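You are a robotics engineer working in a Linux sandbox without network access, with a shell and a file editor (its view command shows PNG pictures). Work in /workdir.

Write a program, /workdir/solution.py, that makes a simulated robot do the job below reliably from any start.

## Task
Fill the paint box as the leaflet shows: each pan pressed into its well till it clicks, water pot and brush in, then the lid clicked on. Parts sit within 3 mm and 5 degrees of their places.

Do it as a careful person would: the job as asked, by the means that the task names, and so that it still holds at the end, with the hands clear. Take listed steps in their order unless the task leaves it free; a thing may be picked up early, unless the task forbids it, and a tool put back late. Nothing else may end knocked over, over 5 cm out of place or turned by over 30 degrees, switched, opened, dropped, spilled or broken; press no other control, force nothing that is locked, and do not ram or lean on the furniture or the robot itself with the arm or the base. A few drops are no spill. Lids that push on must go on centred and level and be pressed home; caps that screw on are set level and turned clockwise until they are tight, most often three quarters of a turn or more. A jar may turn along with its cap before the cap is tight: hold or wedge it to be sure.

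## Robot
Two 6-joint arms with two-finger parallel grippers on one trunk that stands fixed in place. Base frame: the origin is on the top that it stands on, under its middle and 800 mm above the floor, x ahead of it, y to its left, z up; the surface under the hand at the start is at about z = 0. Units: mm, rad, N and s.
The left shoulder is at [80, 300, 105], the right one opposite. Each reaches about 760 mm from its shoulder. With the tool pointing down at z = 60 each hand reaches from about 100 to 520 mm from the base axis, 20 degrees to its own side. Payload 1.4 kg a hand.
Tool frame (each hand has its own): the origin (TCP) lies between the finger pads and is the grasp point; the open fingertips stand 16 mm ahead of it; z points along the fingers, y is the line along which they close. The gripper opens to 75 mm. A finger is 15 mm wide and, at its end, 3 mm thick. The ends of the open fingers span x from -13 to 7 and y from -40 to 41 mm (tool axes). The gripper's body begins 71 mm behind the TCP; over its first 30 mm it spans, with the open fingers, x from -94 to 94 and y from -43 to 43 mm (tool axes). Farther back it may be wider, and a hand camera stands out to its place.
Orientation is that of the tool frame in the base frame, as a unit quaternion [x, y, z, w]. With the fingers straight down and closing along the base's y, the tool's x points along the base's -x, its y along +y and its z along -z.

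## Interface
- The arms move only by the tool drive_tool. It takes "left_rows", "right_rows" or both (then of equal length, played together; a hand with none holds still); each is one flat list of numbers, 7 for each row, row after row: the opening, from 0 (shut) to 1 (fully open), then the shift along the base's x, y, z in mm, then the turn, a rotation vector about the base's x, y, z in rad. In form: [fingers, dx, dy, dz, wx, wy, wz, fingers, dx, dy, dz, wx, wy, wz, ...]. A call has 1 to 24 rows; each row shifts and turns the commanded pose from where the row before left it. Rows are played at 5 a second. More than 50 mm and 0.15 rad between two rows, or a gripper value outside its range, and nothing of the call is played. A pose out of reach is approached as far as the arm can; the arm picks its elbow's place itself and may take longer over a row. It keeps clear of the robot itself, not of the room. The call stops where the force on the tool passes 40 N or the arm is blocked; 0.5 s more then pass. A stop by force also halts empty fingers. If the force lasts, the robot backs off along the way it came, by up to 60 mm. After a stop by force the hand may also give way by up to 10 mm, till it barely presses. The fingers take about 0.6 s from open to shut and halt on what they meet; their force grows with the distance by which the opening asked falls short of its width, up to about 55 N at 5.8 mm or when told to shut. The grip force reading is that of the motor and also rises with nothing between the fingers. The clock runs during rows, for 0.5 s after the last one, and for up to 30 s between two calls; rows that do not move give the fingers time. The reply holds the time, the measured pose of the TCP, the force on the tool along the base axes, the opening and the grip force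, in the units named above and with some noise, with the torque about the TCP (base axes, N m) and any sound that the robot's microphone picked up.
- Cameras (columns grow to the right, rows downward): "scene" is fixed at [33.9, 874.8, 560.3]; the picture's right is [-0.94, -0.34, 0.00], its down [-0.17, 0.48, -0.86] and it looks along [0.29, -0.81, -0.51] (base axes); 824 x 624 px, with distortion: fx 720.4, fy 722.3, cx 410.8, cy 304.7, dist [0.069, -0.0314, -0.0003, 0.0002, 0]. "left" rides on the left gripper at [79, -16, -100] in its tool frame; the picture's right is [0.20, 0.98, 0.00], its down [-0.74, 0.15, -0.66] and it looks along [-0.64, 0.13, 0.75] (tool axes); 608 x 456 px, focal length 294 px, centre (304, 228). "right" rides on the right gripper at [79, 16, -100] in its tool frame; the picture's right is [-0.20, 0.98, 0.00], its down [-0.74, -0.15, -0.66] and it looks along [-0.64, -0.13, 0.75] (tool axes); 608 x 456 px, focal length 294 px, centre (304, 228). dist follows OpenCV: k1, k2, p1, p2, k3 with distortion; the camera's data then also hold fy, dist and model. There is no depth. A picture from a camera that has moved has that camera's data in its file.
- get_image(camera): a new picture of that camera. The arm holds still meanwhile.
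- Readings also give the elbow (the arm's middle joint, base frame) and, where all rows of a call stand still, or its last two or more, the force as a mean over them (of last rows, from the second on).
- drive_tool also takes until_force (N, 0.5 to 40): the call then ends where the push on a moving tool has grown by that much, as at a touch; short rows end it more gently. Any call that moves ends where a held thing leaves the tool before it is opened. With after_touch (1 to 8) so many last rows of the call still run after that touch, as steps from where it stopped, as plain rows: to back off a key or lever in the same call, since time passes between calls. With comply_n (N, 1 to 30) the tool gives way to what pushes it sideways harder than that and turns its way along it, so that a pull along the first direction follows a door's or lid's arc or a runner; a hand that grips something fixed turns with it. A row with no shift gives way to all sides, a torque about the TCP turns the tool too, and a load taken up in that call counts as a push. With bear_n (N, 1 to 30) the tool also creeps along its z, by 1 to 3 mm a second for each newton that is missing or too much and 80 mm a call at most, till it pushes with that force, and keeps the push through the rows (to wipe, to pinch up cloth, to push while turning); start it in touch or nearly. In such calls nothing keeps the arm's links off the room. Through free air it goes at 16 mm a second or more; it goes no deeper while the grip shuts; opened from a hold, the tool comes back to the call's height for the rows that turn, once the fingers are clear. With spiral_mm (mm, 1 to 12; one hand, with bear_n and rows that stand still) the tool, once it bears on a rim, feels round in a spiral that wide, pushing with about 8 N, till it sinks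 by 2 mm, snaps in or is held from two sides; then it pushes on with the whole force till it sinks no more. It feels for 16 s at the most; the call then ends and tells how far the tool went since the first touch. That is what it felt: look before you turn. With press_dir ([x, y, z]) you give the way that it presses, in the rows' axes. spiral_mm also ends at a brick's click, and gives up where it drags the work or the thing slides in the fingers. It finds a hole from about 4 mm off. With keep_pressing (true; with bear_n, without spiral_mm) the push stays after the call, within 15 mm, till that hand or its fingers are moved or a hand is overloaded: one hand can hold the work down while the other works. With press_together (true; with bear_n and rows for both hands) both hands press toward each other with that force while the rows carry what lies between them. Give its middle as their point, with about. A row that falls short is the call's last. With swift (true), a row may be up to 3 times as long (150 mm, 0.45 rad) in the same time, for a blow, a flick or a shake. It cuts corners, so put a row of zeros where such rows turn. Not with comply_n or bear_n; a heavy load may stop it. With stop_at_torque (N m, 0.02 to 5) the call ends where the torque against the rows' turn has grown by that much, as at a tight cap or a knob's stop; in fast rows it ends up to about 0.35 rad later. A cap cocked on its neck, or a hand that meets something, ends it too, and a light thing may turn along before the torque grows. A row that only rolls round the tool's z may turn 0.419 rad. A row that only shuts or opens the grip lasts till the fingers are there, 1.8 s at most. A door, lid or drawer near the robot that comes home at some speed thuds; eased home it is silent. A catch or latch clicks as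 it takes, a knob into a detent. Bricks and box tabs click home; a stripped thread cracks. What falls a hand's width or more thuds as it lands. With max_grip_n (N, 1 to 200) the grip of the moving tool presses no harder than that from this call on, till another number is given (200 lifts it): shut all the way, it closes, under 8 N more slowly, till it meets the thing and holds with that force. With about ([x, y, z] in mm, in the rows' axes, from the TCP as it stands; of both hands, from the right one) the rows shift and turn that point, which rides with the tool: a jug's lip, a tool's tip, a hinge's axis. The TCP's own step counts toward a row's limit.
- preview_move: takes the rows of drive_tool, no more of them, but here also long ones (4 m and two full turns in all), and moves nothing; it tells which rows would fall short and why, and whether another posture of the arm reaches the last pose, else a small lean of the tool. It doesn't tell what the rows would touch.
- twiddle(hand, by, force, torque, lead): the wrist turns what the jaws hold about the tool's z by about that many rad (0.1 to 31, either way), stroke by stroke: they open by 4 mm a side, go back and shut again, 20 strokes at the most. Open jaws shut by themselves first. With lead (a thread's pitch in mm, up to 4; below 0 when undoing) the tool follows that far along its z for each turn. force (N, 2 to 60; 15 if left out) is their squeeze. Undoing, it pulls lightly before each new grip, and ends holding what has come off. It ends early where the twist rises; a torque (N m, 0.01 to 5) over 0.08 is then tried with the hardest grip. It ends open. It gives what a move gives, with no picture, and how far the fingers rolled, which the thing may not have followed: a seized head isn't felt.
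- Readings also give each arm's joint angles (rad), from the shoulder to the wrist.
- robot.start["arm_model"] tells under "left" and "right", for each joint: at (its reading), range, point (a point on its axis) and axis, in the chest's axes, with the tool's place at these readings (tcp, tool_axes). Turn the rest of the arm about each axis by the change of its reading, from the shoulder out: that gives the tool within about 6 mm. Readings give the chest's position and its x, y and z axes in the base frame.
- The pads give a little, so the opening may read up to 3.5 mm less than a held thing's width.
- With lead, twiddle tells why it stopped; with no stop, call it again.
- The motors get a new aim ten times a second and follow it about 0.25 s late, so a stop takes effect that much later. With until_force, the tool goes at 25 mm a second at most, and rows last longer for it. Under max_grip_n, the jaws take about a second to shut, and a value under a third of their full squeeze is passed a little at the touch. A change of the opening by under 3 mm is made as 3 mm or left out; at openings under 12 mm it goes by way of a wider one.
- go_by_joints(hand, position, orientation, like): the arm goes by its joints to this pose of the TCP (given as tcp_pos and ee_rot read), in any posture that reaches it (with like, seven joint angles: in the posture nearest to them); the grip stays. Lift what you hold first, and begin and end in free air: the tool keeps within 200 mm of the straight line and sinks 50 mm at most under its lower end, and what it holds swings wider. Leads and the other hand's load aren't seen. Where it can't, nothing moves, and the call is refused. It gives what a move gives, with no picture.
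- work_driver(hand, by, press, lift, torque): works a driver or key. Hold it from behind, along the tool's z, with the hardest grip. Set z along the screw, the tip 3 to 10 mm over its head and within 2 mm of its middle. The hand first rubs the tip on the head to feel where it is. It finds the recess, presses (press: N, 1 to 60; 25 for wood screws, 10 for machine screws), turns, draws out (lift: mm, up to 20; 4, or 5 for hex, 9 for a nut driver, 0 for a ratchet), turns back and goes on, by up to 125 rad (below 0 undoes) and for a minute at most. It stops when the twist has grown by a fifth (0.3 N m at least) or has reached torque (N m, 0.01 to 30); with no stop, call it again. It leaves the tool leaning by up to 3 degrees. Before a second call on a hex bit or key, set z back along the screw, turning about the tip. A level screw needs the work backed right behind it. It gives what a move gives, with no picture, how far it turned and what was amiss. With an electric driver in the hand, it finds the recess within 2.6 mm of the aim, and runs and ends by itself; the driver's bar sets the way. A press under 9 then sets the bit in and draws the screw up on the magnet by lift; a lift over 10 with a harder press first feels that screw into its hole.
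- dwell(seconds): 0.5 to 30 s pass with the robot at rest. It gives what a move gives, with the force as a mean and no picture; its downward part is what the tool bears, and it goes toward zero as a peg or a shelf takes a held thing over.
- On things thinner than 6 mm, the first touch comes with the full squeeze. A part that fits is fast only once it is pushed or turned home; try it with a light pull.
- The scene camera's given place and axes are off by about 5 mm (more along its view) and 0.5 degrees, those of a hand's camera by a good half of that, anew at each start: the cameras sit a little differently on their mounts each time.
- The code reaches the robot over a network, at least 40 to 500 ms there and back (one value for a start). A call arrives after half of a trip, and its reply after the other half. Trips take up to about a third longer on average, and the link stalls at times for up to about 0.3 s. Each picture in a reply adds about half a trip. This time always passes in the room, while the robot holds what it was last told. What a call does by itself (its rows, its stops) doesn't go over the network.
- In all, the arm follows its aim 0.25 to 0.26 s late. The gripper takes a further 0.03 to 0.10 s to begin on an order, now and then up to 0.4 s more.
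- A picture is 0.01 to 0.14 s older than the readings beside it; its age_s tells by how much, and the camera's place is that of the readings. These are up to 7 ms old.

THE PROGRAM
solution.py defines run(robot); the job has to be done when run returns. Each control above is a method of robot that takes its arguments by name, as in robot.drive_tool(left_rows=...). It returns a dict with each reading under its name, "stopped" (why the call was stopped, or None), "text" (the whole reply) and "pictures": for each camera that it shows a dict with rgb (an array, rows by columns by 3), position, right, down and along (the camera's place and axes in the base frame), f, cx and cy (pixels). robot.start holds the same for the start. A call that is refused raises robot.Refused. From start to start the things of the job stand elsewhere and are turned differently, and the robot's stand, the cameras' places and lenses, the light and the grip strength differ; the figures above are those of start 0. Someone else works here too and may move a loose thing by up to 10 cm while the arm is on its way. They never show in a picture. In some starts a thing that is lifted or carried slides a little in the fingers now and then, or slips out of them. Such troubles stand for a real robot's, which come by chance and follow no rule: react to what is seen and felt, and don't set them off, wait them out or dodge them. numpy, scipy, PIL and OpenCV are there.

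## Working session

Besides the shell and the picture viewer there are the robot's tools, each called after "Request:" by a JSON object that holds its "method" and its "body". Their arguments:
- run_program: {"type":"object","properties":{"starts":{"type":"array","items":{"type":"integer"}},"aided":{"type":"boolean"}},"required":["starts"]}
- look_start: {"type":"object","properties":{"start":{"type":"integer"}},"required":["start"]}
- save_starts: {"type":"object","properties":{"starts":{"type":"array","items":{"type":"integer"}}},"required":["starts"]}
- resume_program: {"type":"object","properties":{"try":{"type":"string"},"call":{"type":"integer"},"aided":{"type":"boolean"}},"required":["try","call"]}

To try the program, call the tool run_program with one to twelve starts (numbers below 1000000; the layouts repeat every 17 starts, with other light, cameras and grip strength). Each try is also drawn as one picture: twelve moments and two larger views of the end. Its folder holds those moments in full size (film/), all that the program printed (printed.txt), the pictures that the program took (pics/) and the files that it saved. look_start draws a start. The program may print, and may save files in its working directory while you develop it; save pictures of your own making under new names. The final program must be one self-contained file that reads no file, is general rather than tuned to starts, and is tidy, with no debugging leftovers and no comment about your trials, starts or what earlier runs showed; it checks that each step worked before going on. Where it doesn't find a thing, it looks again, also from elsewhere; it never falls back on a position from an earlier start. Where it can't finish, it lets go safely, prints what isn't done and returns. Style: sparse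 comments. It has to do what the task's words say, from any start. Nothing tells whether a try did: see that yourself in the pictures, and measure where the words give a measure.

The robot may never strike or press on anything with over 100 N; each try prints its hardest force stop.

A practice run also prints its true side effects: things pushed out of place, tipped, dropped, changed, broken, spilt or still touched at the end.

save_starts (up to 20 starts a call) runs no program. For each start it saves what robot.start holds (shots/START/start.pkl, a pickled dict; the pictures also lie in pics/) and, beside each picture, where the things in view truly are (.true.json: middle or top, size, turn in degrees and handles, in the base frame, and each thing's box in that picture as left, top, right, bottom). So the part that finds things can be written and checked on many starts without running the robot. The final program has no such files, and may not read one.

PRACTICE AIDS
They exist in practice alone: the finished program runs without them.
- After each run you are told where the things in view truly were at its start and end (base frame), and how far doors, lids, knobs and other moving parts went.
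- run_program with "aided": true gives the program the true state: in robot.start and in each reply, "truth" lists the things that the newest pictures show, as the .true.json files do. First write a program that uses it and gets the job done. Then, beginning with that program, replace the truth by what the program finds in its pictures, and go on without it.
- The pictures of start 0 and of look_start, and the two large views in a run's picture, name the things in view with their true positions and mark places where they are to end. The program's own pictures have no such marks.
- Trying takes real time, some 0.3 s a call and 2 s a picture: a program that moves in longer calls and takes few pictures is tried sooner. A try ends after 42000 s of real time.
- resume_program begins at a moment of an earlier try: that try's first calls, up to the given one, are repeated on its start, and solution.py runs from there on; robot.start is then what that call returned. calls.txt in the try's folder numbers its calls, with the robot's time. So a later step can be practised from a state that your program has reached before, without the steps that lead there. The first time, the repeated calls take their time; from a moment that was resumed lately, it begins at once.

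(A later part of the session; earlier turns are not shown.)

```bash
cd /workdir && cat src/g_job.py
```

```text
FORCES = (8, 14, 20, 25, 29, 33)


class Planner:
    """Chooses the hand and the grasp, and a place to put a thing down between where no grasp serves both ends."""

    def __init__(self, bench, thing):
        self.bench, self.thing = bench, thing

    def rate(self, poses, spare, lift, box_top=0.0, tilt=38, wanted=None):
        """Costs of each arm and grasp for the thing at each pose, with the fingers that much wider than it."""
        thing = self.thing
        tools = np.asarray(poses)[:, None] @ thing.grasps
        costs = np.full((2,) + tools.shape[:2], np.inf)
        leaning = 180 - lean(tools)
        i, g = np.nonzero((leaning < tilt) & (True if wanted is None else wanted))
        if not len(i):
            return costs
        widths = np.round([thing.width(k) for k in range(len(thing.grasps))])[g]
        floor = np.minimum([thing.bottom(T) for T in poses], BOARD_TOP)[i]
        clear = np.zeros(len(i))
        for width in set(widths):
            for k in np.array_split(np.flatnonzero(widths == width), 1 + len(i) // 500):
                X = apply_all(tools[i[k], g[k]], hand_points(width + spare))
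                clear[k] = np.minimum(self.bench.room(X, thing, box_top), 2 + X[..., 2] - floor[k, None]).min(-1)
        i, g, clear = i[clear > 0.5], g[clear > 0.5], clear[clear > 0.5]
        for a, arm in enumerate(self.bench.arms if len(i) else ()):
            room = arm.solve(tools[i, g])[1]
            for other in (raised(tools[i, g], lift), drawn_back(tools[i, g], 0.8 * lift)):
                if (room > 0.025).any():
                    room[room > 0.025] = np.minimum(room[room > 0.025], arm.solve(other[room > 0.025])[1] + 0.02)
            reach = norm(tools[i, g, :2, 3] - arm.points[0, :2])
            cost = ((leaning[i, g] / 30) ** 2 + 2 * ramp(-clear, -9, 0) ** 2 + 1.5 * ramp(-room, -0.12, -0.02) ** 2
                    + 6 * ramp(reach, 400, 490))
            costs[a, i, g] = np.where(room > 0.025, cost, np.inf)
        return costs

    def seat_costs(self):
        thing = self.thing
        poses = self.bench.box @ thing.entering(0, *thing.steps[-1][:3]) @ thing.seats
        return self.rate(poses, 5, thing.depth + 0.5 * thing.lift, -7, 26) + (180 - lean(poses[:, None] @ thing.grasps)) / 25

    def plan(self, T):
        """The arm, the grasp, and either a seat in the box or a pose in which to put the thing down."""
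        thing = self.thing
        take = self.rate([T], self.bench.spare(T), thing.lift, tilt=50)[:, 0] + thing.failures
        seats = self.seat_costs()
        total = take[:, None] + seats + 8 * (lean(T) > 6)  # picked up askew, it sits in the fingers as one cannot quite tell
        if total.min() < 3.5:
            a, s, g = np.unravel_index(total.argmin(), total.shape)
            return self.bench.arms[a], g, thing.seats[s], None
        for attitudes in (thing.rests[:1], thing.rests):
            cost, a, g, release = self.detour(take, seats.min(1), attitudes)
            if cost + 2 < total.min():
                return self.bench.arms[a], g, None, release
            if total.min() < np.inf:
                a, s, g = np.unravel_index(total.argmin(), total.shape)
                return self.bench.arms[a], g, thing.seats[s], None
        raise Trouble(f"there is no way to take the {thing.name}")

    def detour(self, take, seat, attitudes):
        """The best first step of a way to the seat that puts the thing down up to three times."""
        thing = self.thing
        rests, releases, owner, extra = [], [], [], []
        for spot, yaw, R in itertools.product(self.bench.free_spots(thing), range(0, 360, 45), attitudes):
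            upright = lean(R) < 1
            tips = (0,) if len(thing.rests) == 1 else (0, 16, -16, 30, -30) if upright else (0, 16, -16)
            for axis, tip in [(EX, 0)] + list(itertools.product((EX, EY), tips[1:])):
                T = flat(spot, yaw) @ turn(axis, tip) @ R
                releases.append(raised(T, BOARD_TOP - thing.bottom(T)))
                owner.append(len(rests))
                extra.append(abs(tip) / 12 + (not upright))
            T = flat(spot, yaw) @ R
            rests.append(raised(T, BOARD_TOP - thing.bottom(T)))
        if not rests:
            return np.inf, 0, 0, None
        rounds = 2 * (len(attitudes) > 1)
        retake = self.rate(rests, SPARE, thing.lift, wanted=None if rounds else np.isfinite(seat).any(0))
        leave = self.rate(releases, 10, 20, wanted=None if rounds else np.isfinite(take).any(0)) + np.array(extra)[:, None]
        value = (retake + seat[:, None]).min((0, 2))
        for _ in range(rounds):
            onward = (leave + value[owner, None]).min(1) + 3
            value = np.minimum(value, (retake + onward[:, None]).min((0, 2)))
        total = take[:, None] + leave + value[owner, None]
        a, r, g = np.unravel_index(total.argmin(), total.shape)
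        return total.min(), a, g, releases[r]


class Job:
    def __init__(self, robot):
        self.bench = Bench(robot)

    def stow(self, thing):
        """Brings one thing to its place, starting afresh from a look at it whenever a step has not worked."""
        misses = 0
        for _ in range(12):
            try:
                self.advance(thing)
            except Trouble as trouble:
                print(f"{thing.name}: {trouble}")
                self.recover()
                misses += isinstance(trouble, Lost)
            if thing.seated:
                return
            if misses == 2:
                break
        raise Trouble(f"the {thing.name} could not be put in its place")

    def advance(self, thing):
        bench = self.bench
        T = bench.find(thing)
        if norm(T[:3, 3] - (bench.box @ thing.seat)[:3, 3]) < 12:
            self.finish(bench.busy, thing)
            if thing.seated:
                return
        for _ in range(3):
            arm, g, seat, release = Planner(bench, thing).plan(T)
            thing.failures[bench.arms.index(arm), g] += 0.7
            before, T = T, self.approach(arm, thing, T, g)
            if (apart(before, T) < 12).all():
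                break
        else:
            raise Trouble("it does not lie as it seemed to")
        self.pick(arm, thing, T, g)
        if seat is None:
            self.put_down(arm, release)
        else:
            self.insert(arm, seat)
            self.finish(arm, thing)

    def approach(self, arm, thing, T, g):
        """Goes to just short of a grasp, and gives the thing's pose as seen from there."""
        arm.grip = (thing.width(g) + self.bench.spare(T)) / 75
        self.bench.travel(arm, drawn_back(T @ thing.grasps[g], 0.8 * thing.lift))
        view = arm.look()
        self.bench.notice(view, thing)
        same = thing.fit(view, T, Prior(T, (4, 4, 1.5), 0.3 + 2.5 * np.array([lean(T) > 2, lean(T) > 2, 1])))
        others = [s._replace(T=thing.like(s.T, T)) for s in thing.leads if s.eye is view.eye and s.edges > 1.2 * same.edges]
        best = max(others + [same], key=lambda s: s.edges)
        if best.mark < 0.35:
            raise Trouble("it is not where it was")
        thing.leads = [best]
        return best.T

    def pick(self, arm, thing, T, g):
        grasp = thing.grasps[g]
        arm.move(drawn_back(T @ grasp, 16), 10)
        arm.place(T @ grasp, 6)
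        hold = inv(arm.tool) @ T
        arm.fingers(0, thing.squeeze)
        arm.load, arm.touched, arm.origin = thing, thing, T
        arm.width, arm.slack, thing.clicked = thing.width(g), 0.4 if lean(T) < 2 else 2.0, False
        arm.hold = arm.grasped = pose((hold[0, 3], 0, hold[2, 3]), grasp[:3, :3].T)
        self.check_grip(arm)
        arm.rise(thing.lift)
        self.check_grip(arm)
        thing.leads = []

    def check_grip(self, arm):
        if not -5 < arm.gap - arm.width < 2.5:
            raise Trouble("the fingers do not hold it as they should")

    def view_load(self, arm):
        """Measures how the thing sits in the fingers, where it may have slid. Gives the picture."""
        self.check_grip(arm)
        thing, view, tool = arm.load, arm.look(), arm.tool

        def fit(hold, shift=(1.5, 0.6, 1.2), pitch=arm.slack, sunk=thing.faint):
            T = tool @ hold
            return thing.fit(view, T, Prior(T, shift, (0.7, pitch, 1.5), tool[:3, :3]), sunk, True)

        best = fit(arm.grasped)
        slides = itertools.product((-5, 0, 5), (0, 4, 8), thing.gives) if best.mark < 0.75 else ()
        slid = max((fit(pose((x, 0, 12 + z)) @ turn(EY, pitch) @ pose((0, 0, -12)) @ arm.grasped, (3, 0.6, 2.5), 0.4 + 0.2 * abs(pitch))
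                    for x, z, pitch in slides), key=lambda s: s.edges, default=best)
        if slid.edges > 1.25 * best.edges and slid.mark > best.mark + 0.12:
            best, arm.grasped = slid, inv(tool) @ slid.T
        if best.mark < 0.3:
            raise Trouble("it cannot be made out in the fingers")
        best = fit(arm.grasped, sunk=-np.inf)
        arm.hold = inv(tool) @ best.T
        for part in thing.parts:
            view.hide(apply(best.T, part.hull), 4)
        return view

    def let_go(self, arm, spare=12):
        thing, T = arm.load, arm.tool @ arm.hold
        arm.load = None
        arm.fingers(arm.width + spare)
        thing.leads = [Sighting(T, 0.5, 0.0, T[:3, 3])]
        arm.move(drawn_back(arm.tool, 14), 7, 0)
        arm.rise(thing.lift)

    def put_down(self, arm, release):
        bench, thing = self.bench, arm.load
        bench.travel(arm, raised(release @ inv(arm.hold), 20))
        bench.notice(self.view_load(arm))
        if bench.room(apply(release, thing.shell())).min() < 3:
            raise Trouble("its new place is taken")
        arm.move(raised(release, 0.5) @ inv(arm.hold), 5)
        self.let_go(arm)

    def insert(self, arm, seat):
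        """Puts the load into its place; where that has not worked, lifts it and tries again."""
        thing, tried = arm.load, []
        while not self.enter(arm, seat, tried):
            if len(tried) == 3:
                raise Trouble("it does not go in")
            arm.rise(thing.depth + 14)
        if thing.clicks:
            arm.press((arm.tool @ arm.hold)[:3, 3], FORCES[:3])
        self.let_go(arm, 5)

    def enter(self, arm, seat, tried):
        """Sets one corner in with a margin, draws it against the walls and lowers the rest. Tells whether it sank."""
        bench, thing = self.bench, arm.load
        box, entries, steps = bench.box, thing.entries(), np.array(thing.steps, float)

        def on_way(k, *step):
            return box @ thing.entering(k, *step) @ seat @ inv(arm.hold)

        def merit(k):
            poses = np.array([on_way(k, steps[0, 0], height, 1) for height in (steps[1, 1], thing.lift)])
            room = bench.room(apply_all(poses, hand_points(arm.gap)), box_top=-3).min()
            return min(arm.solve(poses)[1].min() * 100, 8) + min(room, 6) - 1.5 * tried.count(k) + bench.random.uniform(0, 0.5)

        k = max(range(len(entries)), key=merit)
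        tried.append(k)
        for _ in range(3):
            bench.travel(arm, on_way(k, steps[0, 0], thing.lift, 1))
            before, box = box, bench.sight_box(self.view_load(arm))
            box = bench.find_box(arm) if box is None else box
            if apart(box, before)[0] < 10:
                break
        arm.place(on_way(k, steps[0, 0], thing.depth + 6, 1), 8, 1.5, 2)
        before, box = box, bench.sight_box(self.view_load(arm))
        if box is None or apart(box, before)[0] > 8:
            raise Trouble("the box is not where it was")
        arm.place(on_way(k, *steps[0, :3]), 2)
        rows = np.vstack([np.linspace(a, b, int(b[5]) + 1)[1:] for a, b in zip(steps, steps[1:])])
        corner, way, _ = entries[k]
        way = (box @ thing.seat)[:3, :3] @ unit(way)
        swings = turns(EZ, thing.stir * (-1) ** (np.arange(len(rows)) // 2))[:, :3, :3] @ way
        arm.glide([on_way(k, *row[:3]) for row in rows], swings * rows[:, 3:4] - EZ * rows[:, 4:5],
                  apply(box @ thing.seat, corner * np.c_[rows[:, [2, 2]], np.ones(len(rows))]))
        bench.calibration.loosen()
        self.check_grip(arm)
        miss = offset(on_way(k, *steps[-1, :3]), arm.tool)
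        return thing.clicked or miss[2] < (3.2 if thing.clicks else 4.5) and norm(miss[:2]) < 8

    def misfit(self, thing, view):
        """The shift and turn by which a thing seems to be off its place in the box, or None where it is not seen there."""
        box = self.bench.sight_box(view, also=thing)
        if box is None:
            return None
        seat = box @ thing.seat
        guesses = [seat] + [seat @ L for L in leanings(6, 4) * (len(thing.gives) > 3)]
        s = max((thing.fit(view, T, Prior(T, *thing.play, seat[:3, :3]), thing.depth - thing.half[2] + 0.5, True)
                 for T in guesses), key=lambda s: s.edges * (1.1 if lean(s.T) < 3 else 1))
        if s.mark < 0.35 or thing.painted(view, s.T) < 0.3:
            return None
        return offset(np.eye(4), inv(seat) @ thing.like(s.T, seat))

    def in_place(self, arm, thing):
        """Looks at a thing's place from up to three sides; after a click, one rough look is enough."""
        found = []
        for twist in (-40, 40, 0):
            point = apply(self.bench.box @ thing.seat, thing.aim)
            miss = self.misfit(thing, self.bench.see(arm, point, thing.distance, twist))
            found += [] if miss is None else [miss]
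            if len(found) > (not thing.clicked):
                miss = np.median(found, 0)
                if (np.r_[abs(miss[:3]), np.degrees(norm(miss[3:]))] / thing.allowed).max() < 1 + thing.clicked:
                    return True
        return False

    def finish(self, arm, thing):
        """Checks that a thing is in its place, and presses it home with the fingertips if it has not clicked."""
        asides = [-4, 4, 0]
        while self.in_place(arm, thing):
            if thing.clicked or not thing.clicks:
                thing.seated, thing.leads = True, []
            if thing.seated or not asides:
                break
            self.push_home(arm, thing, asides.pop())

    def push_home(self, arm, thing, aside):
        """Presses on a thing's top with the nearly shut fingers, so far along it from its middle."""
        bench = self.bench
        top = bench.box @ thing.seat @ pose((0, aside, thing.hull[:, 2].max()))
        options = products(turns(EZ, range(0, 360, 90)), turns(EY, (-28, -20, -15, 0, 8, 16))) @ DOWN
        tips = apply_all(options, FINGER[[0, 2]])
        options[:, :3, 3] = -tips[np.arange(len(tips)), tips[..., 2].argmin(1)]
        cost = ((180 - lean(options)) / 30) ** 2 + abs(options[:, 1, 1])
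        options = top @ options
        goal = options[np.argmin(cost + 9 * ramp(-arm.solve(raised(options, 20))[1], -0.06, 0.02))]
        arm.grip, arm.touched = 0.1, thing
        bench.travel(arm, raised(goal, 20))
        arm.place(raised(goal, 5))
        arm.move(goal, 3)
        arm.press(top[:3, 3], FORCES)
        arm.rise(25)
        bench.calibration.loosen()

    def recover(self):
        """Frees the hand at work and puts down what it holds."""
        bench, arm = self.bench, self.bench.busy
        if arm is None:
            return
        thing = arm.load
        if thing and arm.gap < arm.width - 6:
            arm.load = None
            below = np.r_[arm.tool[:2, 3], BOARD_TOP + thing.height]
            thing.leads = [Sighting(pose(below), 0.45, 0.0, below)]
        with contextlib.suppress(Trouble):
            arm.rise(20)
        arm.sync()
        if arm.load:
            self.set_aside(arm)

    def set_aside(self, arm):
        bench, thing = self.bench, arm.load
        T = arm.tool @ arm.hold
        releases = [flat(spot, yaw) @ R for spot in bench.free_spots(thing, 12) for yaw in range(0, 360, 30)
                    for R in (np.eye(4), pose(R=T[:3, :3]))]
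        options = raised(np.array([raised(R, BOARD_TOP - thing.bottom(R)) for R in releases] + [arm.origin]), 1) @ inv(arm.hold)
        good = np.minimum(arm.solve(raised(options, 20))[1] / 0.04, bench.clearance(arm, raised(options, 12)) / 8)
        goal = options[np.argmax(np.minimum(good, 1) - ramp(180 - lean(options), 30, 50))]
        with contextlib.suppress(Trouble):
            bench.travel(arm, raised(goal, 20))
            arm.move(goal, 5)
        with contextlib.suppress(Trouble):
            self.let_go(arm)


def run(robot):
    job = Job(robot)
    bench = job.bench
    try:
        bench.explore()
        for thing in bench.things:
            job.stow(thing)
    except Trouble as trouble:
        print(trouble)
        job.recover()
    with contextlib.suppress(Trouble):
        if bench.busy:
            bench.busy.grip = 1.0
            bench.park(bench.busy)
    left = [thing.name for thing in bench.things if not thing.seated]
    print("Not done: " + ", ".join(left) if left else "The paint box is filled and shut.")
```

```bash
cd /workdir && cat src/f_bench.py src/b_arm.py
```

```text
CELL = 5.0
FLOOR = apply(pose((350, 0, 0)), plan_grid(400, 700, CELL))
BOARD_HALF = np.array([130.0, 300.0])
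SPARE = 14.0  # how much wider than a thing the fingers open to take it
SURVEY = ((400, 300), (400, 460), (240, 440), (220, 270), (230, 80), (400, 110))


def worth(sighting):
    return sighting.mark * np.interp(norm(sighting.T[:3, 3] - sighting.eye), (200, 350), (1, 0.7))


class Bench:
    """What is known of the bench and the things on it, and the moves that keep clear of them."""

    def __init__(self, robot):
        self.arms = [Arm(robot, "left"), Arm(robot, "right")]
        self.things = [Pan(colour) for colour in WELLS] + [Pot(), Brush(), Lid()]
        self.busy = self.calibration = self.board = None
        self.wood, self.seen, self.hills = np.zeros((3,) + FLOOR.shape[:2])
        self.random = np.random.default_rng(0)

    @property
    def box(self):
        return self.calibration.box

    def where(self, thing):
        if thing.seated:
            return self.box @ thing.seat
        return max(thing.leads, key=worth).T if thing.leads else None

    def loose(self):
        return [thing for thing in self.things if not thing.seated and all(arm.load is not thing for arm in self.arms)]

    def on_box(self, point, margin=0.0):
        return (abs(apply(inv(self.box), point)[:2]) < BOX_HALF + margin).all()

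    def spare(self, T):
        return SPARE / (1 + self.on_box(T[:3, 3]))

    def even(self, point, reach):
        """Whether a thing of that size has nothing there to lie askew on."""
        if self.board is None or self.on_box(point, reach + 10):
            return False
        return abs(box_distance(apply(inv(self.board), point)[:2], BOARD_HALF)) > reach + 15

    def room(self, X, skip=None, box_top=0.0):
        """How far points stay from the things, the box and whatever else stands on the bench."""
        i = np.clip(np.round((X[..., :2] - FLOOR[0, 0, :2]) / CELL).astype(int), 0, np.array(self.hills.shape) - 1)
        hill = self.hills[i[..., 0], i[..., 1]]
        room = np.where(hill > 0, 0.5 * (X[..., 2] - hill), 99.0)
        if self.calibration:
            room = np.minimum(room, box_distance(apply(inv(self.box), X) - (box_top - 20) * EZ, (62.5, 105, 20)))
        for thing in self.things:
            T = self.where(thing)
            if thing is not skip and T is not None:
                room = np.minimum(room, thing.room(apply(inv(T), X)))
        return room

    def clearance(self, arm, poses):
        """The room of the hand and its load at each pose."""
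        P = hand_points(max(arm.gap, 75 * arm.grip))
        if arm.load:
            P = np.vstack([P, apply(arm.hold, arm.load.shell())])
        X = apply_all(poses, P)
        return np.minimum(self.room(X), X[..., 2] - BOARD_TOP).min(-1)

    def travel(self, arm, goal):
        """Takes a hand to a pose by the lowest way that keeps clear, with the other hand out of its way."""
        if self.busy not in (None, arm):
            self.park(self.busy)
        self.busy = arm
        q, room = arm.solve(goal)
        if room < -0.01:
            raise Trouble(f"the {arm.side} hand cannot reach")
        heights = (0, 75, 90, 105, 120, 140) if self.calibration else (110,)
        routes = [arm.route(q, height) for height in heights]
        rooms = np.array([self.clearance(arm, arm.fk(route + arm.bias)).min() for route in routes])
        arm.follow(routes[np.argmax(rooms > min(22, rooms.max() - 1))], 3)

    def park(self, arm):
        self.travel(arm, pose((280, 420 * arm.sign, 150)) @ turn(EY, -12) @ turn(EZ, 20 * arm.sign) @ DOWN)
        self.busy = None

    def nearest(self, point):
        return min(self.arms, key=lambda arm: norm(point[:2] - arm.points[0, :2]) - 60 * (arm is self.busy))

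    def see(self, arm, point, distance, twist=0.0):
        """A picture with the fingers pointing at a place from that far away, as upright as they can and past the shoulder."""
        arm.grip = arm.grip if arm.load else 1.0
        F = arm.outward(np.asarray(point, float))
        options = np.array([drawn_back(F @ pose(beyond * EX) @ turn(EY, -a) @ turn(EZ, twist + more_twist) @ DOWN, distance + more)
                            for beyond, more in ((0, 0), (0, 25), (45, 10), (0, 60), (80, 30)) for more_twist in (0, 50, -50, 95, -95)
                            for a in sorted(range(-24, 49, 6), key=abs)])
        q, room = arm.solve(options)
        sight = np.linspace(F[:3, 3], (options @ arm.mount)[:, :3, 3], 8, axis=1)
        good = np.min([room / 0.04, self.clearance(arm, options) / 15, (arm.from_upper_arm(q, sight).min(1) - 45) / 20], 0)
        if good.max() < 0.3:
            raise Trouble(f"the {arm.side} hand cannot get a view")
        self.travel(arm, options[np.argmax(np.minimum(good, 1))])
        return arm.look()

    def survey(self, arm, jitter=0.0):
        views = []
        for x, y in SURVEY + self.random.uniform(-1, 1, (len(SURVEY), 2)) * jitter:
            views.append(self.see(arm, (x, y * arm.sign, 10), 130, self.random.uniform(-2, 2) * jitter))
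        return views

    def explore(self):
        """Looks over the bench, finds the box, and learns from it how each arm and camera truly stand."""
        for arm in self.arms:
            arm.sync()
        views = []
        for jitter in (0, 25, 40):
            views += [view for arm in self.arms for view in self.survey(arm, jitter)]
            edges, box = max((search_box(view) for view in views), key=lambda found: found[0])
            if edges > 150:
                break
        else:
            raise Trouble("the paint box was not found")
        self.calibration = Calibration(self.arms, flat((*box[:2, 3], BOX_TOP), heading(box)))
        for arm in self.arms[::-1]:
            views += self.calibrate(arm, [view for view in views if view.arm is arm])
        for view in views:
            self.notice(view.arm.view(view.picture, view.q, view.gap))

    def calibrate(self, arm, earlier):
        views = []
        for more in (0, 20, -20):
            views += [self.see(arm, self.box[:3, 3] + (0, y * arm.sign, 0), distance, twist * arm.sign + more)
                      for y, distance, twist in ((0, 110, 0), (30, 75, 55), (-20, 80, -45))]
            mount = mount_from_tips(arm, earlier + views)
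            arm.mount = arm.mount if mount is None else mount
            good = []
            for view in views[-3:]:
                view = arm.view(view.picture, view.q, view.gap)
                if self.sight_box(view, wide=True) is not None:
                    good.append(view)
            if len(good) > 1 and (mount is not None or more < 0):
                arm.white = box_white(good, self.box)
                return views
        raise Trouble(f"the {arm.side} camera cannot make out the paint box")

    def sight_box(self, view, wide=False, also=None):
        """The box's pose as this picture shows it, or None."""
        filled = [thing for thing in self.things if thing.seated or thing is also]
        for spread in (50,) if wide else (0, 20, 110):
            guess = match_box(view, self.box, spread, range(-9, 10, 3), (0.93, 1, 1.07)) if spread else self.box
            T, edges, share, information = fit_box(view, guess, filled)
            if edges > 45 and share > 0.6:
                return self.calibration.add(view, T, information)
        return None

    def find_box(self, arm):
        """Looks for the box again from higher up, all round its last place."""
        filled = [thing for thing in self.things if thing.seated]
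        for dx, dy in ((0, 0), (0, 70), (0, -70), (60, 0), (-50, 0)):
            with contextlib.suppress(Trouble):
                view = self.see(arm, self.box[:3, 3] + (dx, dy, 0), 110)
                for part in arm.load.parts if arm.load else ():
                    view.hide(apply(arm.tool @ arm.hold, part.hull), 4)
                edges, T = search_box(view, filled)
                if edges > 100:
                    return self.calibration.add(view, T, fit_box(view, T, filled)[3])
        raise Lost("the paint box was not found")

    def notice(self, view, wanted=None):
        """Takes in what a picture shows of the loose things and of the bench."""
        seated = [view.project(apply(self.where(thing), thing.hull)) for thing in self.things if thing.seated]
        for thing in self.loose():
            found = []
            for uv in thing.blobs(view):
                if thing.half[2] < 10 and any(depth_in(outline, uv[None]) > 0 for outline in seated):
                    continue
                ground = BOX_TOP if self.on_box(view.hit(uv, BOX_TOP + thing.height)) else BOARD_TOP
                even = self.even(view.hit(uv, ground + thing.height), norm(thing.half[:2]))
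                found.append(thing.sight(view, uv, ground, 8 if thing is wanted else 2, even))
            if thing is wanted and not any(s.mark > 0.6 for s in found):
                found += [thing.fit(view, old.T, Prior(old.T, 6, 4)) for old in thing.leads]
            found = [s for s in found if s.mark > 0.22]
            thing.leads = found + [old for old in thing.leads if not self.outdated(thing, old, view, found)]
        self.chart(view)

    @staticmethod
    def outdated(thing, old, view, found):
        p = old.T[:3, 3]
        if norm(p - view.eye) < 260 and view.shows(view.project(apply(old.T, thing.parts[0].hull)), 12).mean() > 0.7:
            return True
        return any(norm(s.T[:3, 3] - p) < 25 and worth(s) > 0.8 * worth(old) or s.mark > max(0.7, old.mark - 0.15) for s in found)

    def chart(self, view):
        """Where the bare bench is not to be seen, something is taken to stand, as steep as a propped-up card."""
        distance = norm(FLOOR - view.eye)
        shown = view.shows(view.project(FLOOR)) & ((FLOOR - view.eye) @ view.T[:3, 2] > 30)
        weight = shown * view.eye[2] / distance * (200 / distance) ** 2
        fade = 1 - 0.2 * np.minimum(weight, 1)
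        self.wood = self.wood * fade + weight * view.sample(view.paint("wood"), FLOOR)
        self.seen = self.seen * fade + weight
        covered = np.where(self.seen > 0.01, 1 - 2 * self.wood / np.maximum(self.seen, 0.01), 0).astype(np.float32)
        self.board = match_board(covered, self.box)
        taken = (covered > 0.1) & (box_distance(apply(inv(self.board), FLOOR)[..., :2], BOARD_HALF) > 8)
        for thing in self.things:
            T = self.where(thing)
            if T is not None:
                taken &= thing.room(apply(inv(T), FLOOR + T[2, 3] * EZ)) > 12
        taken = cv2.morphologyEx(taken.astype(np.uint8), cv2.MORPH_OPEN, np.ones((3, 3)))
        taken = cv2.morphologyEx(taken, cv2.MORPH_CLOSE, np.ones((5, 5)))
        self.hills = np.clip(1.9 * CELL * (cv2.distanceTransform(taken, cv2.DIST_L2, 5) - 1), 0, 260) * (FLOOR[..., 0] > 140)

    def find(self, thing):
        """Gets a close, clear view of a thing, and gives its pose."""
        point, doubts = None, []
        for n in range(12):
            if n % 6 == 5 or not thing.leads and point is None:
                for arm in self.arms:
                    for view in self.survey(arm, 30):
                        self.notice(view)
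            leads = [(worth(s) * 0.7 ** sum(norm(s.T[:3, 3] - p) < 30 for p in doubts), apply(s.T, thing.aim))
                     for s in thing.leads]
            value, best = max(leads, key=lambda lead: lead[0], default=(0, None))
            lost = value < 0.3 and point is not None and n % 6 < 3
            point = point if lost or best is None else best
            if point is None:
                continue
            with contextlib.suppress(Trouble):
                view = self.see(self.nearest(point), point, thing.distance + 60 * lost, (0, 60, -60)[n % 3])
                self.notice(view, thing)
                s = max((s for s in thing.leads if s.eye is view.eye), key=worth, default=None)
                if s and s.mark > max(0.56 - 0.025 * n, 0.36) and norm(apply(s.T, thing.aim) - point) < 45 and not lost:
                    thing.leads = [s]
                    return s.T
            doubts.append(point)
        raise Lost(f"the {thing.name} was not found")

    def free_spots(self, thing, count=6):
        """Places on the board with room for a thing, near to both arms."""
        reach = norm(thing.half[:2])
        P = apply(self.board, plan_grid(*np.maximum(BOARD_HALF - 8 - 0.8 * reach, 1), 10)).reshape(-1, 3)
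        room = self.room(P + (BOARD_TOP + 8) * EZ, thing) - reach
        cost = np.max([norm(P[:, :2] - arm.points[0, :2]) for arm in self.arms], 0) - 3 * np.minimum(room, 40)
        cost = np.where(room > 10, cost + self.random.uniform(0, 30, len(P)), np.inf)
        spots = []
        while len(spots) < count and cost.min() < np.inf:
            spots.append(P[cost.argmin()])
            cost[norm(P - spots[-1]) < 65] = np.inf
        return spots


def match_board(covered, box):
    """The pose of the board under the box, from a map of where the bench is covered."""
    best = (-np.inf,)
    for a in heading(box) + np.arange(-3, 4):
        d = box_distance(apply(turn(EZ, -a), plan_grid(330, 330, CELL))[..., :2], BOARD_HALF)
        score = cv2.filter2D(covered, -1, np.where(abs(d) < 20, -np.sign(d), 0).astype(np.float32), borderType=cv2.BORDER_CONSTANT)
        score[norm(FLOOR[..., :2] - box[:2, 3]) > 180] = -np.inf
        best = max(best, (score.max(), a, score.argmax()))
    return flat(FLOOR.reshape(-1, 3)[best[2]], best[1])


FINGER = np.array([(8, 0, 14), (8, 2, 14), (-7, 0, 16), (-7, 2, 16), (8, 6, -7), (8, 0, -60), (8, 22, -60),
                   (-90, 0, -60), (-90, 10, -60)], float)  # corners, in the tool's frame with the jaws shut


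def hand_points(gap):
    """Points all over the fingers and the underside of the hand."""
    P = []
    for z in (15, 9, 2, -6, -16, -28, -43, -60):
        rear, front = -7 - 1.1 * (15 - z), np.interp(z, (-60, -7, 15), (22, 6, 3))
        for s in np.linspace(0, 1, 3 + (15 - z) // 18):
            thick = front + s * (np.interp(z, (-60, 15), (10, 3)) - front)
            P += [(8 + s * (rear - 8), side * (gap / 2 + thick), z) for side in (1, -1)]
    P += itertools.product(np.linspace(-94, 94, 9), (-43, -15, 15, 43), [-71])
    return np.array(P + list(itertools.product([100], (-38, 0, 38), (-85, -115))), float)


class Arm:
    """One arm. Its poses are the best estimate of where the tool truly is, not the readings."""

    FRICTION = np.array([5.0, 16.5, 11.0, 9.5, 10.5, 9.5]) * 1e-3  # how far a joint trails its command
    FINE = np.array([2.0, 2.5, 2.5, 2.5, 2.5, 4.0]) * 1e-3  # smaller moves are not tried
    STIFFNESS = np.array([80.0, 80.0, 80.0, 10.0, 10.0, 10.0])  # N m / rad
    LEVER = np.array([1, 1, 1, 200.0, 200.0, 200.0])

    def __init__(self, robot, side):
        self.robot, self.side = robot, side
        self.sign = 1 if side == "left" else -1
        model = robot.start["arm_model"][side]
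        chest = pose(robot.start["chest position"], np.array(robot.start["chest axes"], float).T)
        self.used = [i for i, (low, high) in enumerate(model["range"]) if high > low]
        self.zero = np.array(model["at"])[self.used]
        self.low, self.high = np.array(model["range"])[self.used].T
        self.points = apply(chest, model["point"])[self.used]
        self.axes = unit(np.array(model["axis"])[self.used]) @ chest[:3, :3].T
        self.cross = np.array([np.cross(np.eye(3), a) for a in self.axes])
        self.home = chest @ pose(model["tcp"], spin(rotvec(np.array(model["tool_axes"]).T)))
        self.bias = np.zeros(6)
        self.grip = 1.0
        self.white = np.ones(3)
        self.load = self.width = self.origin = None  # the thing in the fingers, and where it lay
        self.hold = self.grasped = None  # its pose in the tool's frame: as last seen, and as it was taken
        self.touched = None  # the thing that any click heard belongs to
        self.slack = 0.0  # degrees by which the load's pitch in the fingers may be off
        self.take(robot.start)
        self.command = self.q.copy()
        self.read_mount = inv(self.fk(self.q)) @ picture_pose(robot.start["pictures"][side])
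        self.mount = self.read_mount.copy()

    def chain(self, q):
        """The tool's pose, and the joints' axes and places, for one set of joint angles or many."""
        a = np.asarray(q, float) - self.zero
        R, t = np.broadcast_to(np.eye(3), a.shape[:-1] + (3, 3)), np.zeros(a.shape[:-1] + (3,))
        axes, points = [], []
        for i, K in enumerate(self.cross):
            axes.append(R @ self.axes[i])
            points.append(R @ self.points[i] + t)
            angle = a[..., i, None, None]
            R = R @ (np.eye(3) + np.sin(angle) * K + (1 - np.cos(angle)) * (K @ K))
            t = points[-1] - R @ self.points[i]
        T = np.zeros(a.shape[:-1] + (4, 4))
        T[..., :3, :3], T[..., :3, 3], T[..., 3, 3] = R @ self.home[:3, :3], R @ self.home[:3, 3] + t, 1
        return T, np.stack(axes, -2), np.stack(points, -2)

    def fk(self, q):
        return self.chain(q)[0]

    def jacobian(self, q):
        T, axes, points = self.chain(q)
        return T, np.swapaxes(np.concatenate([np.cross(axes, T[..., None, :3, 3] - points), axes], -1), -1, -2)

    def ik(self, T, q=None):
        """Joint angles for one pose or many, without regard to limits, and how far they miss."""
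        shape, T = np.shape(T)[:-2], np.reshape(T, (-1, 4, 4))
        if q is None:
            d = T[:, :2, 3] - 45 * T[:, :2, 0] - 165 * T[:, :2, 2] - self.points[0, :2]
            bearing = np.arctan2(d[:, 1], d[:, 0])
            roll = np.arctan2(T[:, 0, 1], T[:, 1, 1]) + bearing
            q = np.zeros((len(T), 6)) + [0, 0.5, 1.5, 1.1, 1.57, 0]
            q[:, 0] = bearing * self.axes[0, 2]
            q[:, 5] = -((roll + np.pi) % (2 * np.pi) - np.pi) * np.sign(self.axes[5, 2])
        q, miss, todo = np.zeros((len(T), 6)) + q, np.zeros(len(T)), np.arange(len(T))
        for _ in range(20):
            now, J = self.jacobian(q[todo])
            e = np.c_[T[todo, :3, 3] - now[:, :3, 3], rotvec(T[todo, :3, :3] @ now[:, :3, :3].swapaxes(1, 2))] * self.LEVER
            miss[todo] = norm(e)
            J = J * self.LEVER[:, None]
            step = np.linalg.solve(J.swapaxes(1, 2) @ J + 60 * np.eye(6), J.swapaxes(1, 2) @ e[..., None])[..., 0]
            q[todo] += step * np.minimum(1, 0.4 / np.maximum(abs(step).max(1, keepdims=True), 1e-9))
            todo = todo[miss[todo] > 0.1]
            if not len(todo):
                break
        return q.reshape(shape + (6,)), miss.reshape(shape)

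    def solve(self, T, q=None):
        """Readings at which the tool truly has pose T, and their room (rad) to the joints' ends and the robot."""
        q, miss = self.ik(T, None if q is None else q + self.bias)
        q = q - self.bias
        room = np.minimum(q - self.low, self.high - q)
        room[..., 2] = np.minimum(room[..., 2], 0.5 * (q[..., 2] - 0.3))
        return q, np.where(miss < 0.5, np.minimum(room.min(-1), self.elbow_room(q) / 250), -1.0)

    def elbow_room(self, q):
        """How far the hand stays from the upper arm and from the post in the middle of the stand."""
        X = apply_all(self.fk(q), [(70, -20 * self.sign, -130), (0, 45, -60), (0, -45, -60), (-110, 40, -70), (-110, -40, -70)])
        return np.minimum(self.from_upper_arm(q, X) - 70, norm(X[..., :2]) - 64).min(-1)

    def from_upper_arm(self, q, X):
        points = self.chain(q)[2]
        shoulder, upper = points[..., 1:2, :], points[..., 2:3, :] - points[..., 1:2, :]
        s = np.clip(((X - shoulder) * upper).sum(-1) / (upper ** 2).sum(-1), 0, 1)
        return norm(X - shoulder - s[..., None] * upper)

    def take(self, reply):
        s = self.side
        read = pose(reply[s + "_tcp_pos"], Rotation.from_quat(reply[s + "_ee_rot"]).as_matrix())
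        self.q = self.ik(read, np.array(reply[s + "_joint angles"])[self.used])[0]
        self.gap, self.force = reply[s + "_finger_gap"], norm(reply[s + "_force"])
        self.listen(reply)

    def listen(self, reply):
        for sound in re.findall("snap|click|pop", "".join(re.findall("heard:.*", reply["text"]))) if self.touched else ():
            self.touched.clicked = sound != "pop"

    @property
    def tool(self):
        return self.fk(self.q + self.bias)

    def sync(self):
        """Makes the commanded pose known again; the hand has to be free."""
        self.command = np.clip(self.q, self.low + 0.03, self.high - 0.03)
        T, like = self.fk(self.command), np.zeros(7)
        like[self.used] = self.command
        with contextlib.suppress(self.robot.Refused):
            self.take(self.robot.go_by_joints(hand=self.side, position=T[:3, 3].tolist(), like=like.tolist(),
                                              orientation=Rotation.from_matrix(T[:3, :3]).as_quat().tolist()))

    def send(self, commands, **options):
        """Plays joint commands, one a row."""
        commands = np.clip(commands, self.low + 0.004, self.high - 0.004)
        poses = self.fk(np.vstack([self.command, commands]))
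        rows = []
        for A, B in zip(poses, poses[1:]):
            d = offset(A, B)
            n = int(max(norm(d[:3]) / 48, norm(d[3:]) / 0.145)) + 1
            rows += [[self.grip, *(d / n)]] * n
        for i in range(0, len(rows), 24):
            reply = self.robot.drive_tool(**{self.side + "_rows": np.ravel(rows[i:i + 24]).tolist()}, **options)
            self.take(reply)
            if reply["stopped"] or "out of reach" in reply["text"]:
                self.command = self.q.copy()
                raise Trouble(f"the {self.side} hand was stopped: {reply['stopped'] or 'out of reach'}")
        self.command = commands[-1]

    def follow(self, path, still=2, efforts=0.0):
        """Runs along readings, each command leading by what the joint's friction will hold back."""
        lead, last, commands = self.command - self.q, self.q, []
        for q in path:
            way = np.sign(q - last)
            most = np.where(abs(q - self.q) < 0.015, 1.8, 1.0) * self.FRICTION
            moving = abs(q - last) > self.FINE
            lead = np.where(moving, way * np.clip(way * lead, self.FRICTION, most), np.clip(lead, -self.FRICTION, self.FRICTION))
            last = np.where(moving, q, last)
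            commands.append(last + lead)
        commands = list(np.array(commands) + efforts)
        self.send(commands + commands[-1:] * still)

    def move(self, goal, step=30.0, still=2):
        """Goes straight to a pose."""
        d = offset(self.tool, goal)
        n = int(max(norm(d[:3]) / step, norm(d[3:]) / min(0.12, step / 150))) + 1
        path, room = self.solve(np.array([nudged(self.tool, d * (i + 1) / n) for i in range(n)]), self.q)
        if room.min() < -0.03:
            raise Trouble(f"the {self.side} hand cannot reach")
        self.follow(path, still)

    def rise(self, height):
        """Lifts the tool, leaning it outward where the reach ends."""
        q = self.at_height(self.q, self.tool[2, 3] + height)
        self.follow(np.linspace(self.q, q, int(height / 9) + 2)[1:])

    def place(self, goal, step=8.0, within=1.2, tries=3):
        """Moves, then trims the readings until they are within so many mm."""
        for _ in range(tries):
            self.move(goal, step)
            d = offset(self.tool, goal)
            if norm(d[:3]) < within and norm(d[3:]) < 0.012 * within:
                break

    def outward(self, point):
        """A frame at the point with its x pointing away from the shoulder."""
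        dx, dy = point[:2] - self.points[0, :2]
        return flat(point, np.degrees(np.arctan2(dy, dx)))

    def at_height(self, q, height):
        """Readings for the same pose no lower than a height, leant outward as far as the reach needs."""
        T = self.fk(q + self.bias)
        if T[2, 3] > height - 1:
            return q
        T = raised(T, height - T[2, 3])
        F = self.outward(T[:3, 3])
        options, room = self.solve(np.array([F @ turn(EY, -a) @ inv(F) @ T for a in range(0, 45, 3)]), q)
        return options[np.argmax(np.minimum(room, 0.04))]

    def route(self, goal, height):
        """Readings that lead up to a height, over and down to the readings given."""
        def between(a, b):
            n = int(max(norm(offset(self.fk(a), self.fk(b))[:3]) / 32, abs(b - a).max() / 0.13)) + 1
            return list(np.linspace(a, b, n + 1)[1:])

        up, over = self.at_height(self.q, height), self.at_height(goal, height)
        way = [self.at_height(q, height - 5) for q in between(up, over)]
        return np.array(between(self.q, up) + [up] + way + [over] + between(over, goal))

    def glide(self, poses, forces, points):
        """Runs along poses, pushing with a force at a point in each."""
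        path, room = self.solve(np.array(poses), self.q)
        if room.min() < -0.03:
            raise Trouble(f"the {self.side} hand cannot reach")
        self.follow(path, 2, np.array([self.effort(*each) for each in zip(path, forces, points)]))

    def effort(self, q, force, point):
        """The change of command that makes a blocked tool push with this force at this point."""
        T, J = self.jacobian(q + self.bias)
        return (J[:3] + np.cross(J[3:].T, point - T[:3, 3]).T).T @ force / 1000 / self.STIFFNESS

    def press(self, point, forces):
        """Pushes down ever harder until the thing it touches clicks, then eases off."""
        rest, push, last = self.command, self.effort(self.q, -EZ, point), 0
        for force in forces:
            if self.touched.clicked or self.force > 31:
                break
            try:
                self.send([rest + push * f for f in ((last + force) / 2, force, force, force)])
            except Trouble:
                return
            last = force
        self.send([rest + push * f for f in np.linspace(last, 0, 5)[1:]])

    def fingers(self, gap, force=None):
        self.grip = float(np.clip(gap / 75, 0, 1))
        self.send([self.command] * (6 if force else 3), **({"max_grip_n": force} if force else {}))

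    def look(self):
        reply = self.robot.get_image(camera=self.side)
        self.listen(reply)
        picture = reply["pictures"][self.side]
        self.q = self.ik(picture_pose(picture) @ inv(self.read_mount), self.q)[0]
        return self.view(picture, self.q, self.gap)

    def view(self, picture, q, gap):
        """The picture taken at these readings, with the hand itself marked as hiding the rest."""
        tool = self.fk(q + self.bias)
        view = View(picture, tool @ self.mount, self.white)
        view.arm, view.q, view.gap = self, q, gap
        for side in (1, -1):
            view.hide(apply(tool, (FINGER + [0, gap / 2, 0]) * [1, side, 1]), 3)
        view.hide(apply(tool, corners((-94, -60, -64), (2, 60, -75))), 3)
        view.hide(np.vstack([ring(42, z) + self.points[0] * (1, 1, 0) for z in (0, 140)]))
        return view
```

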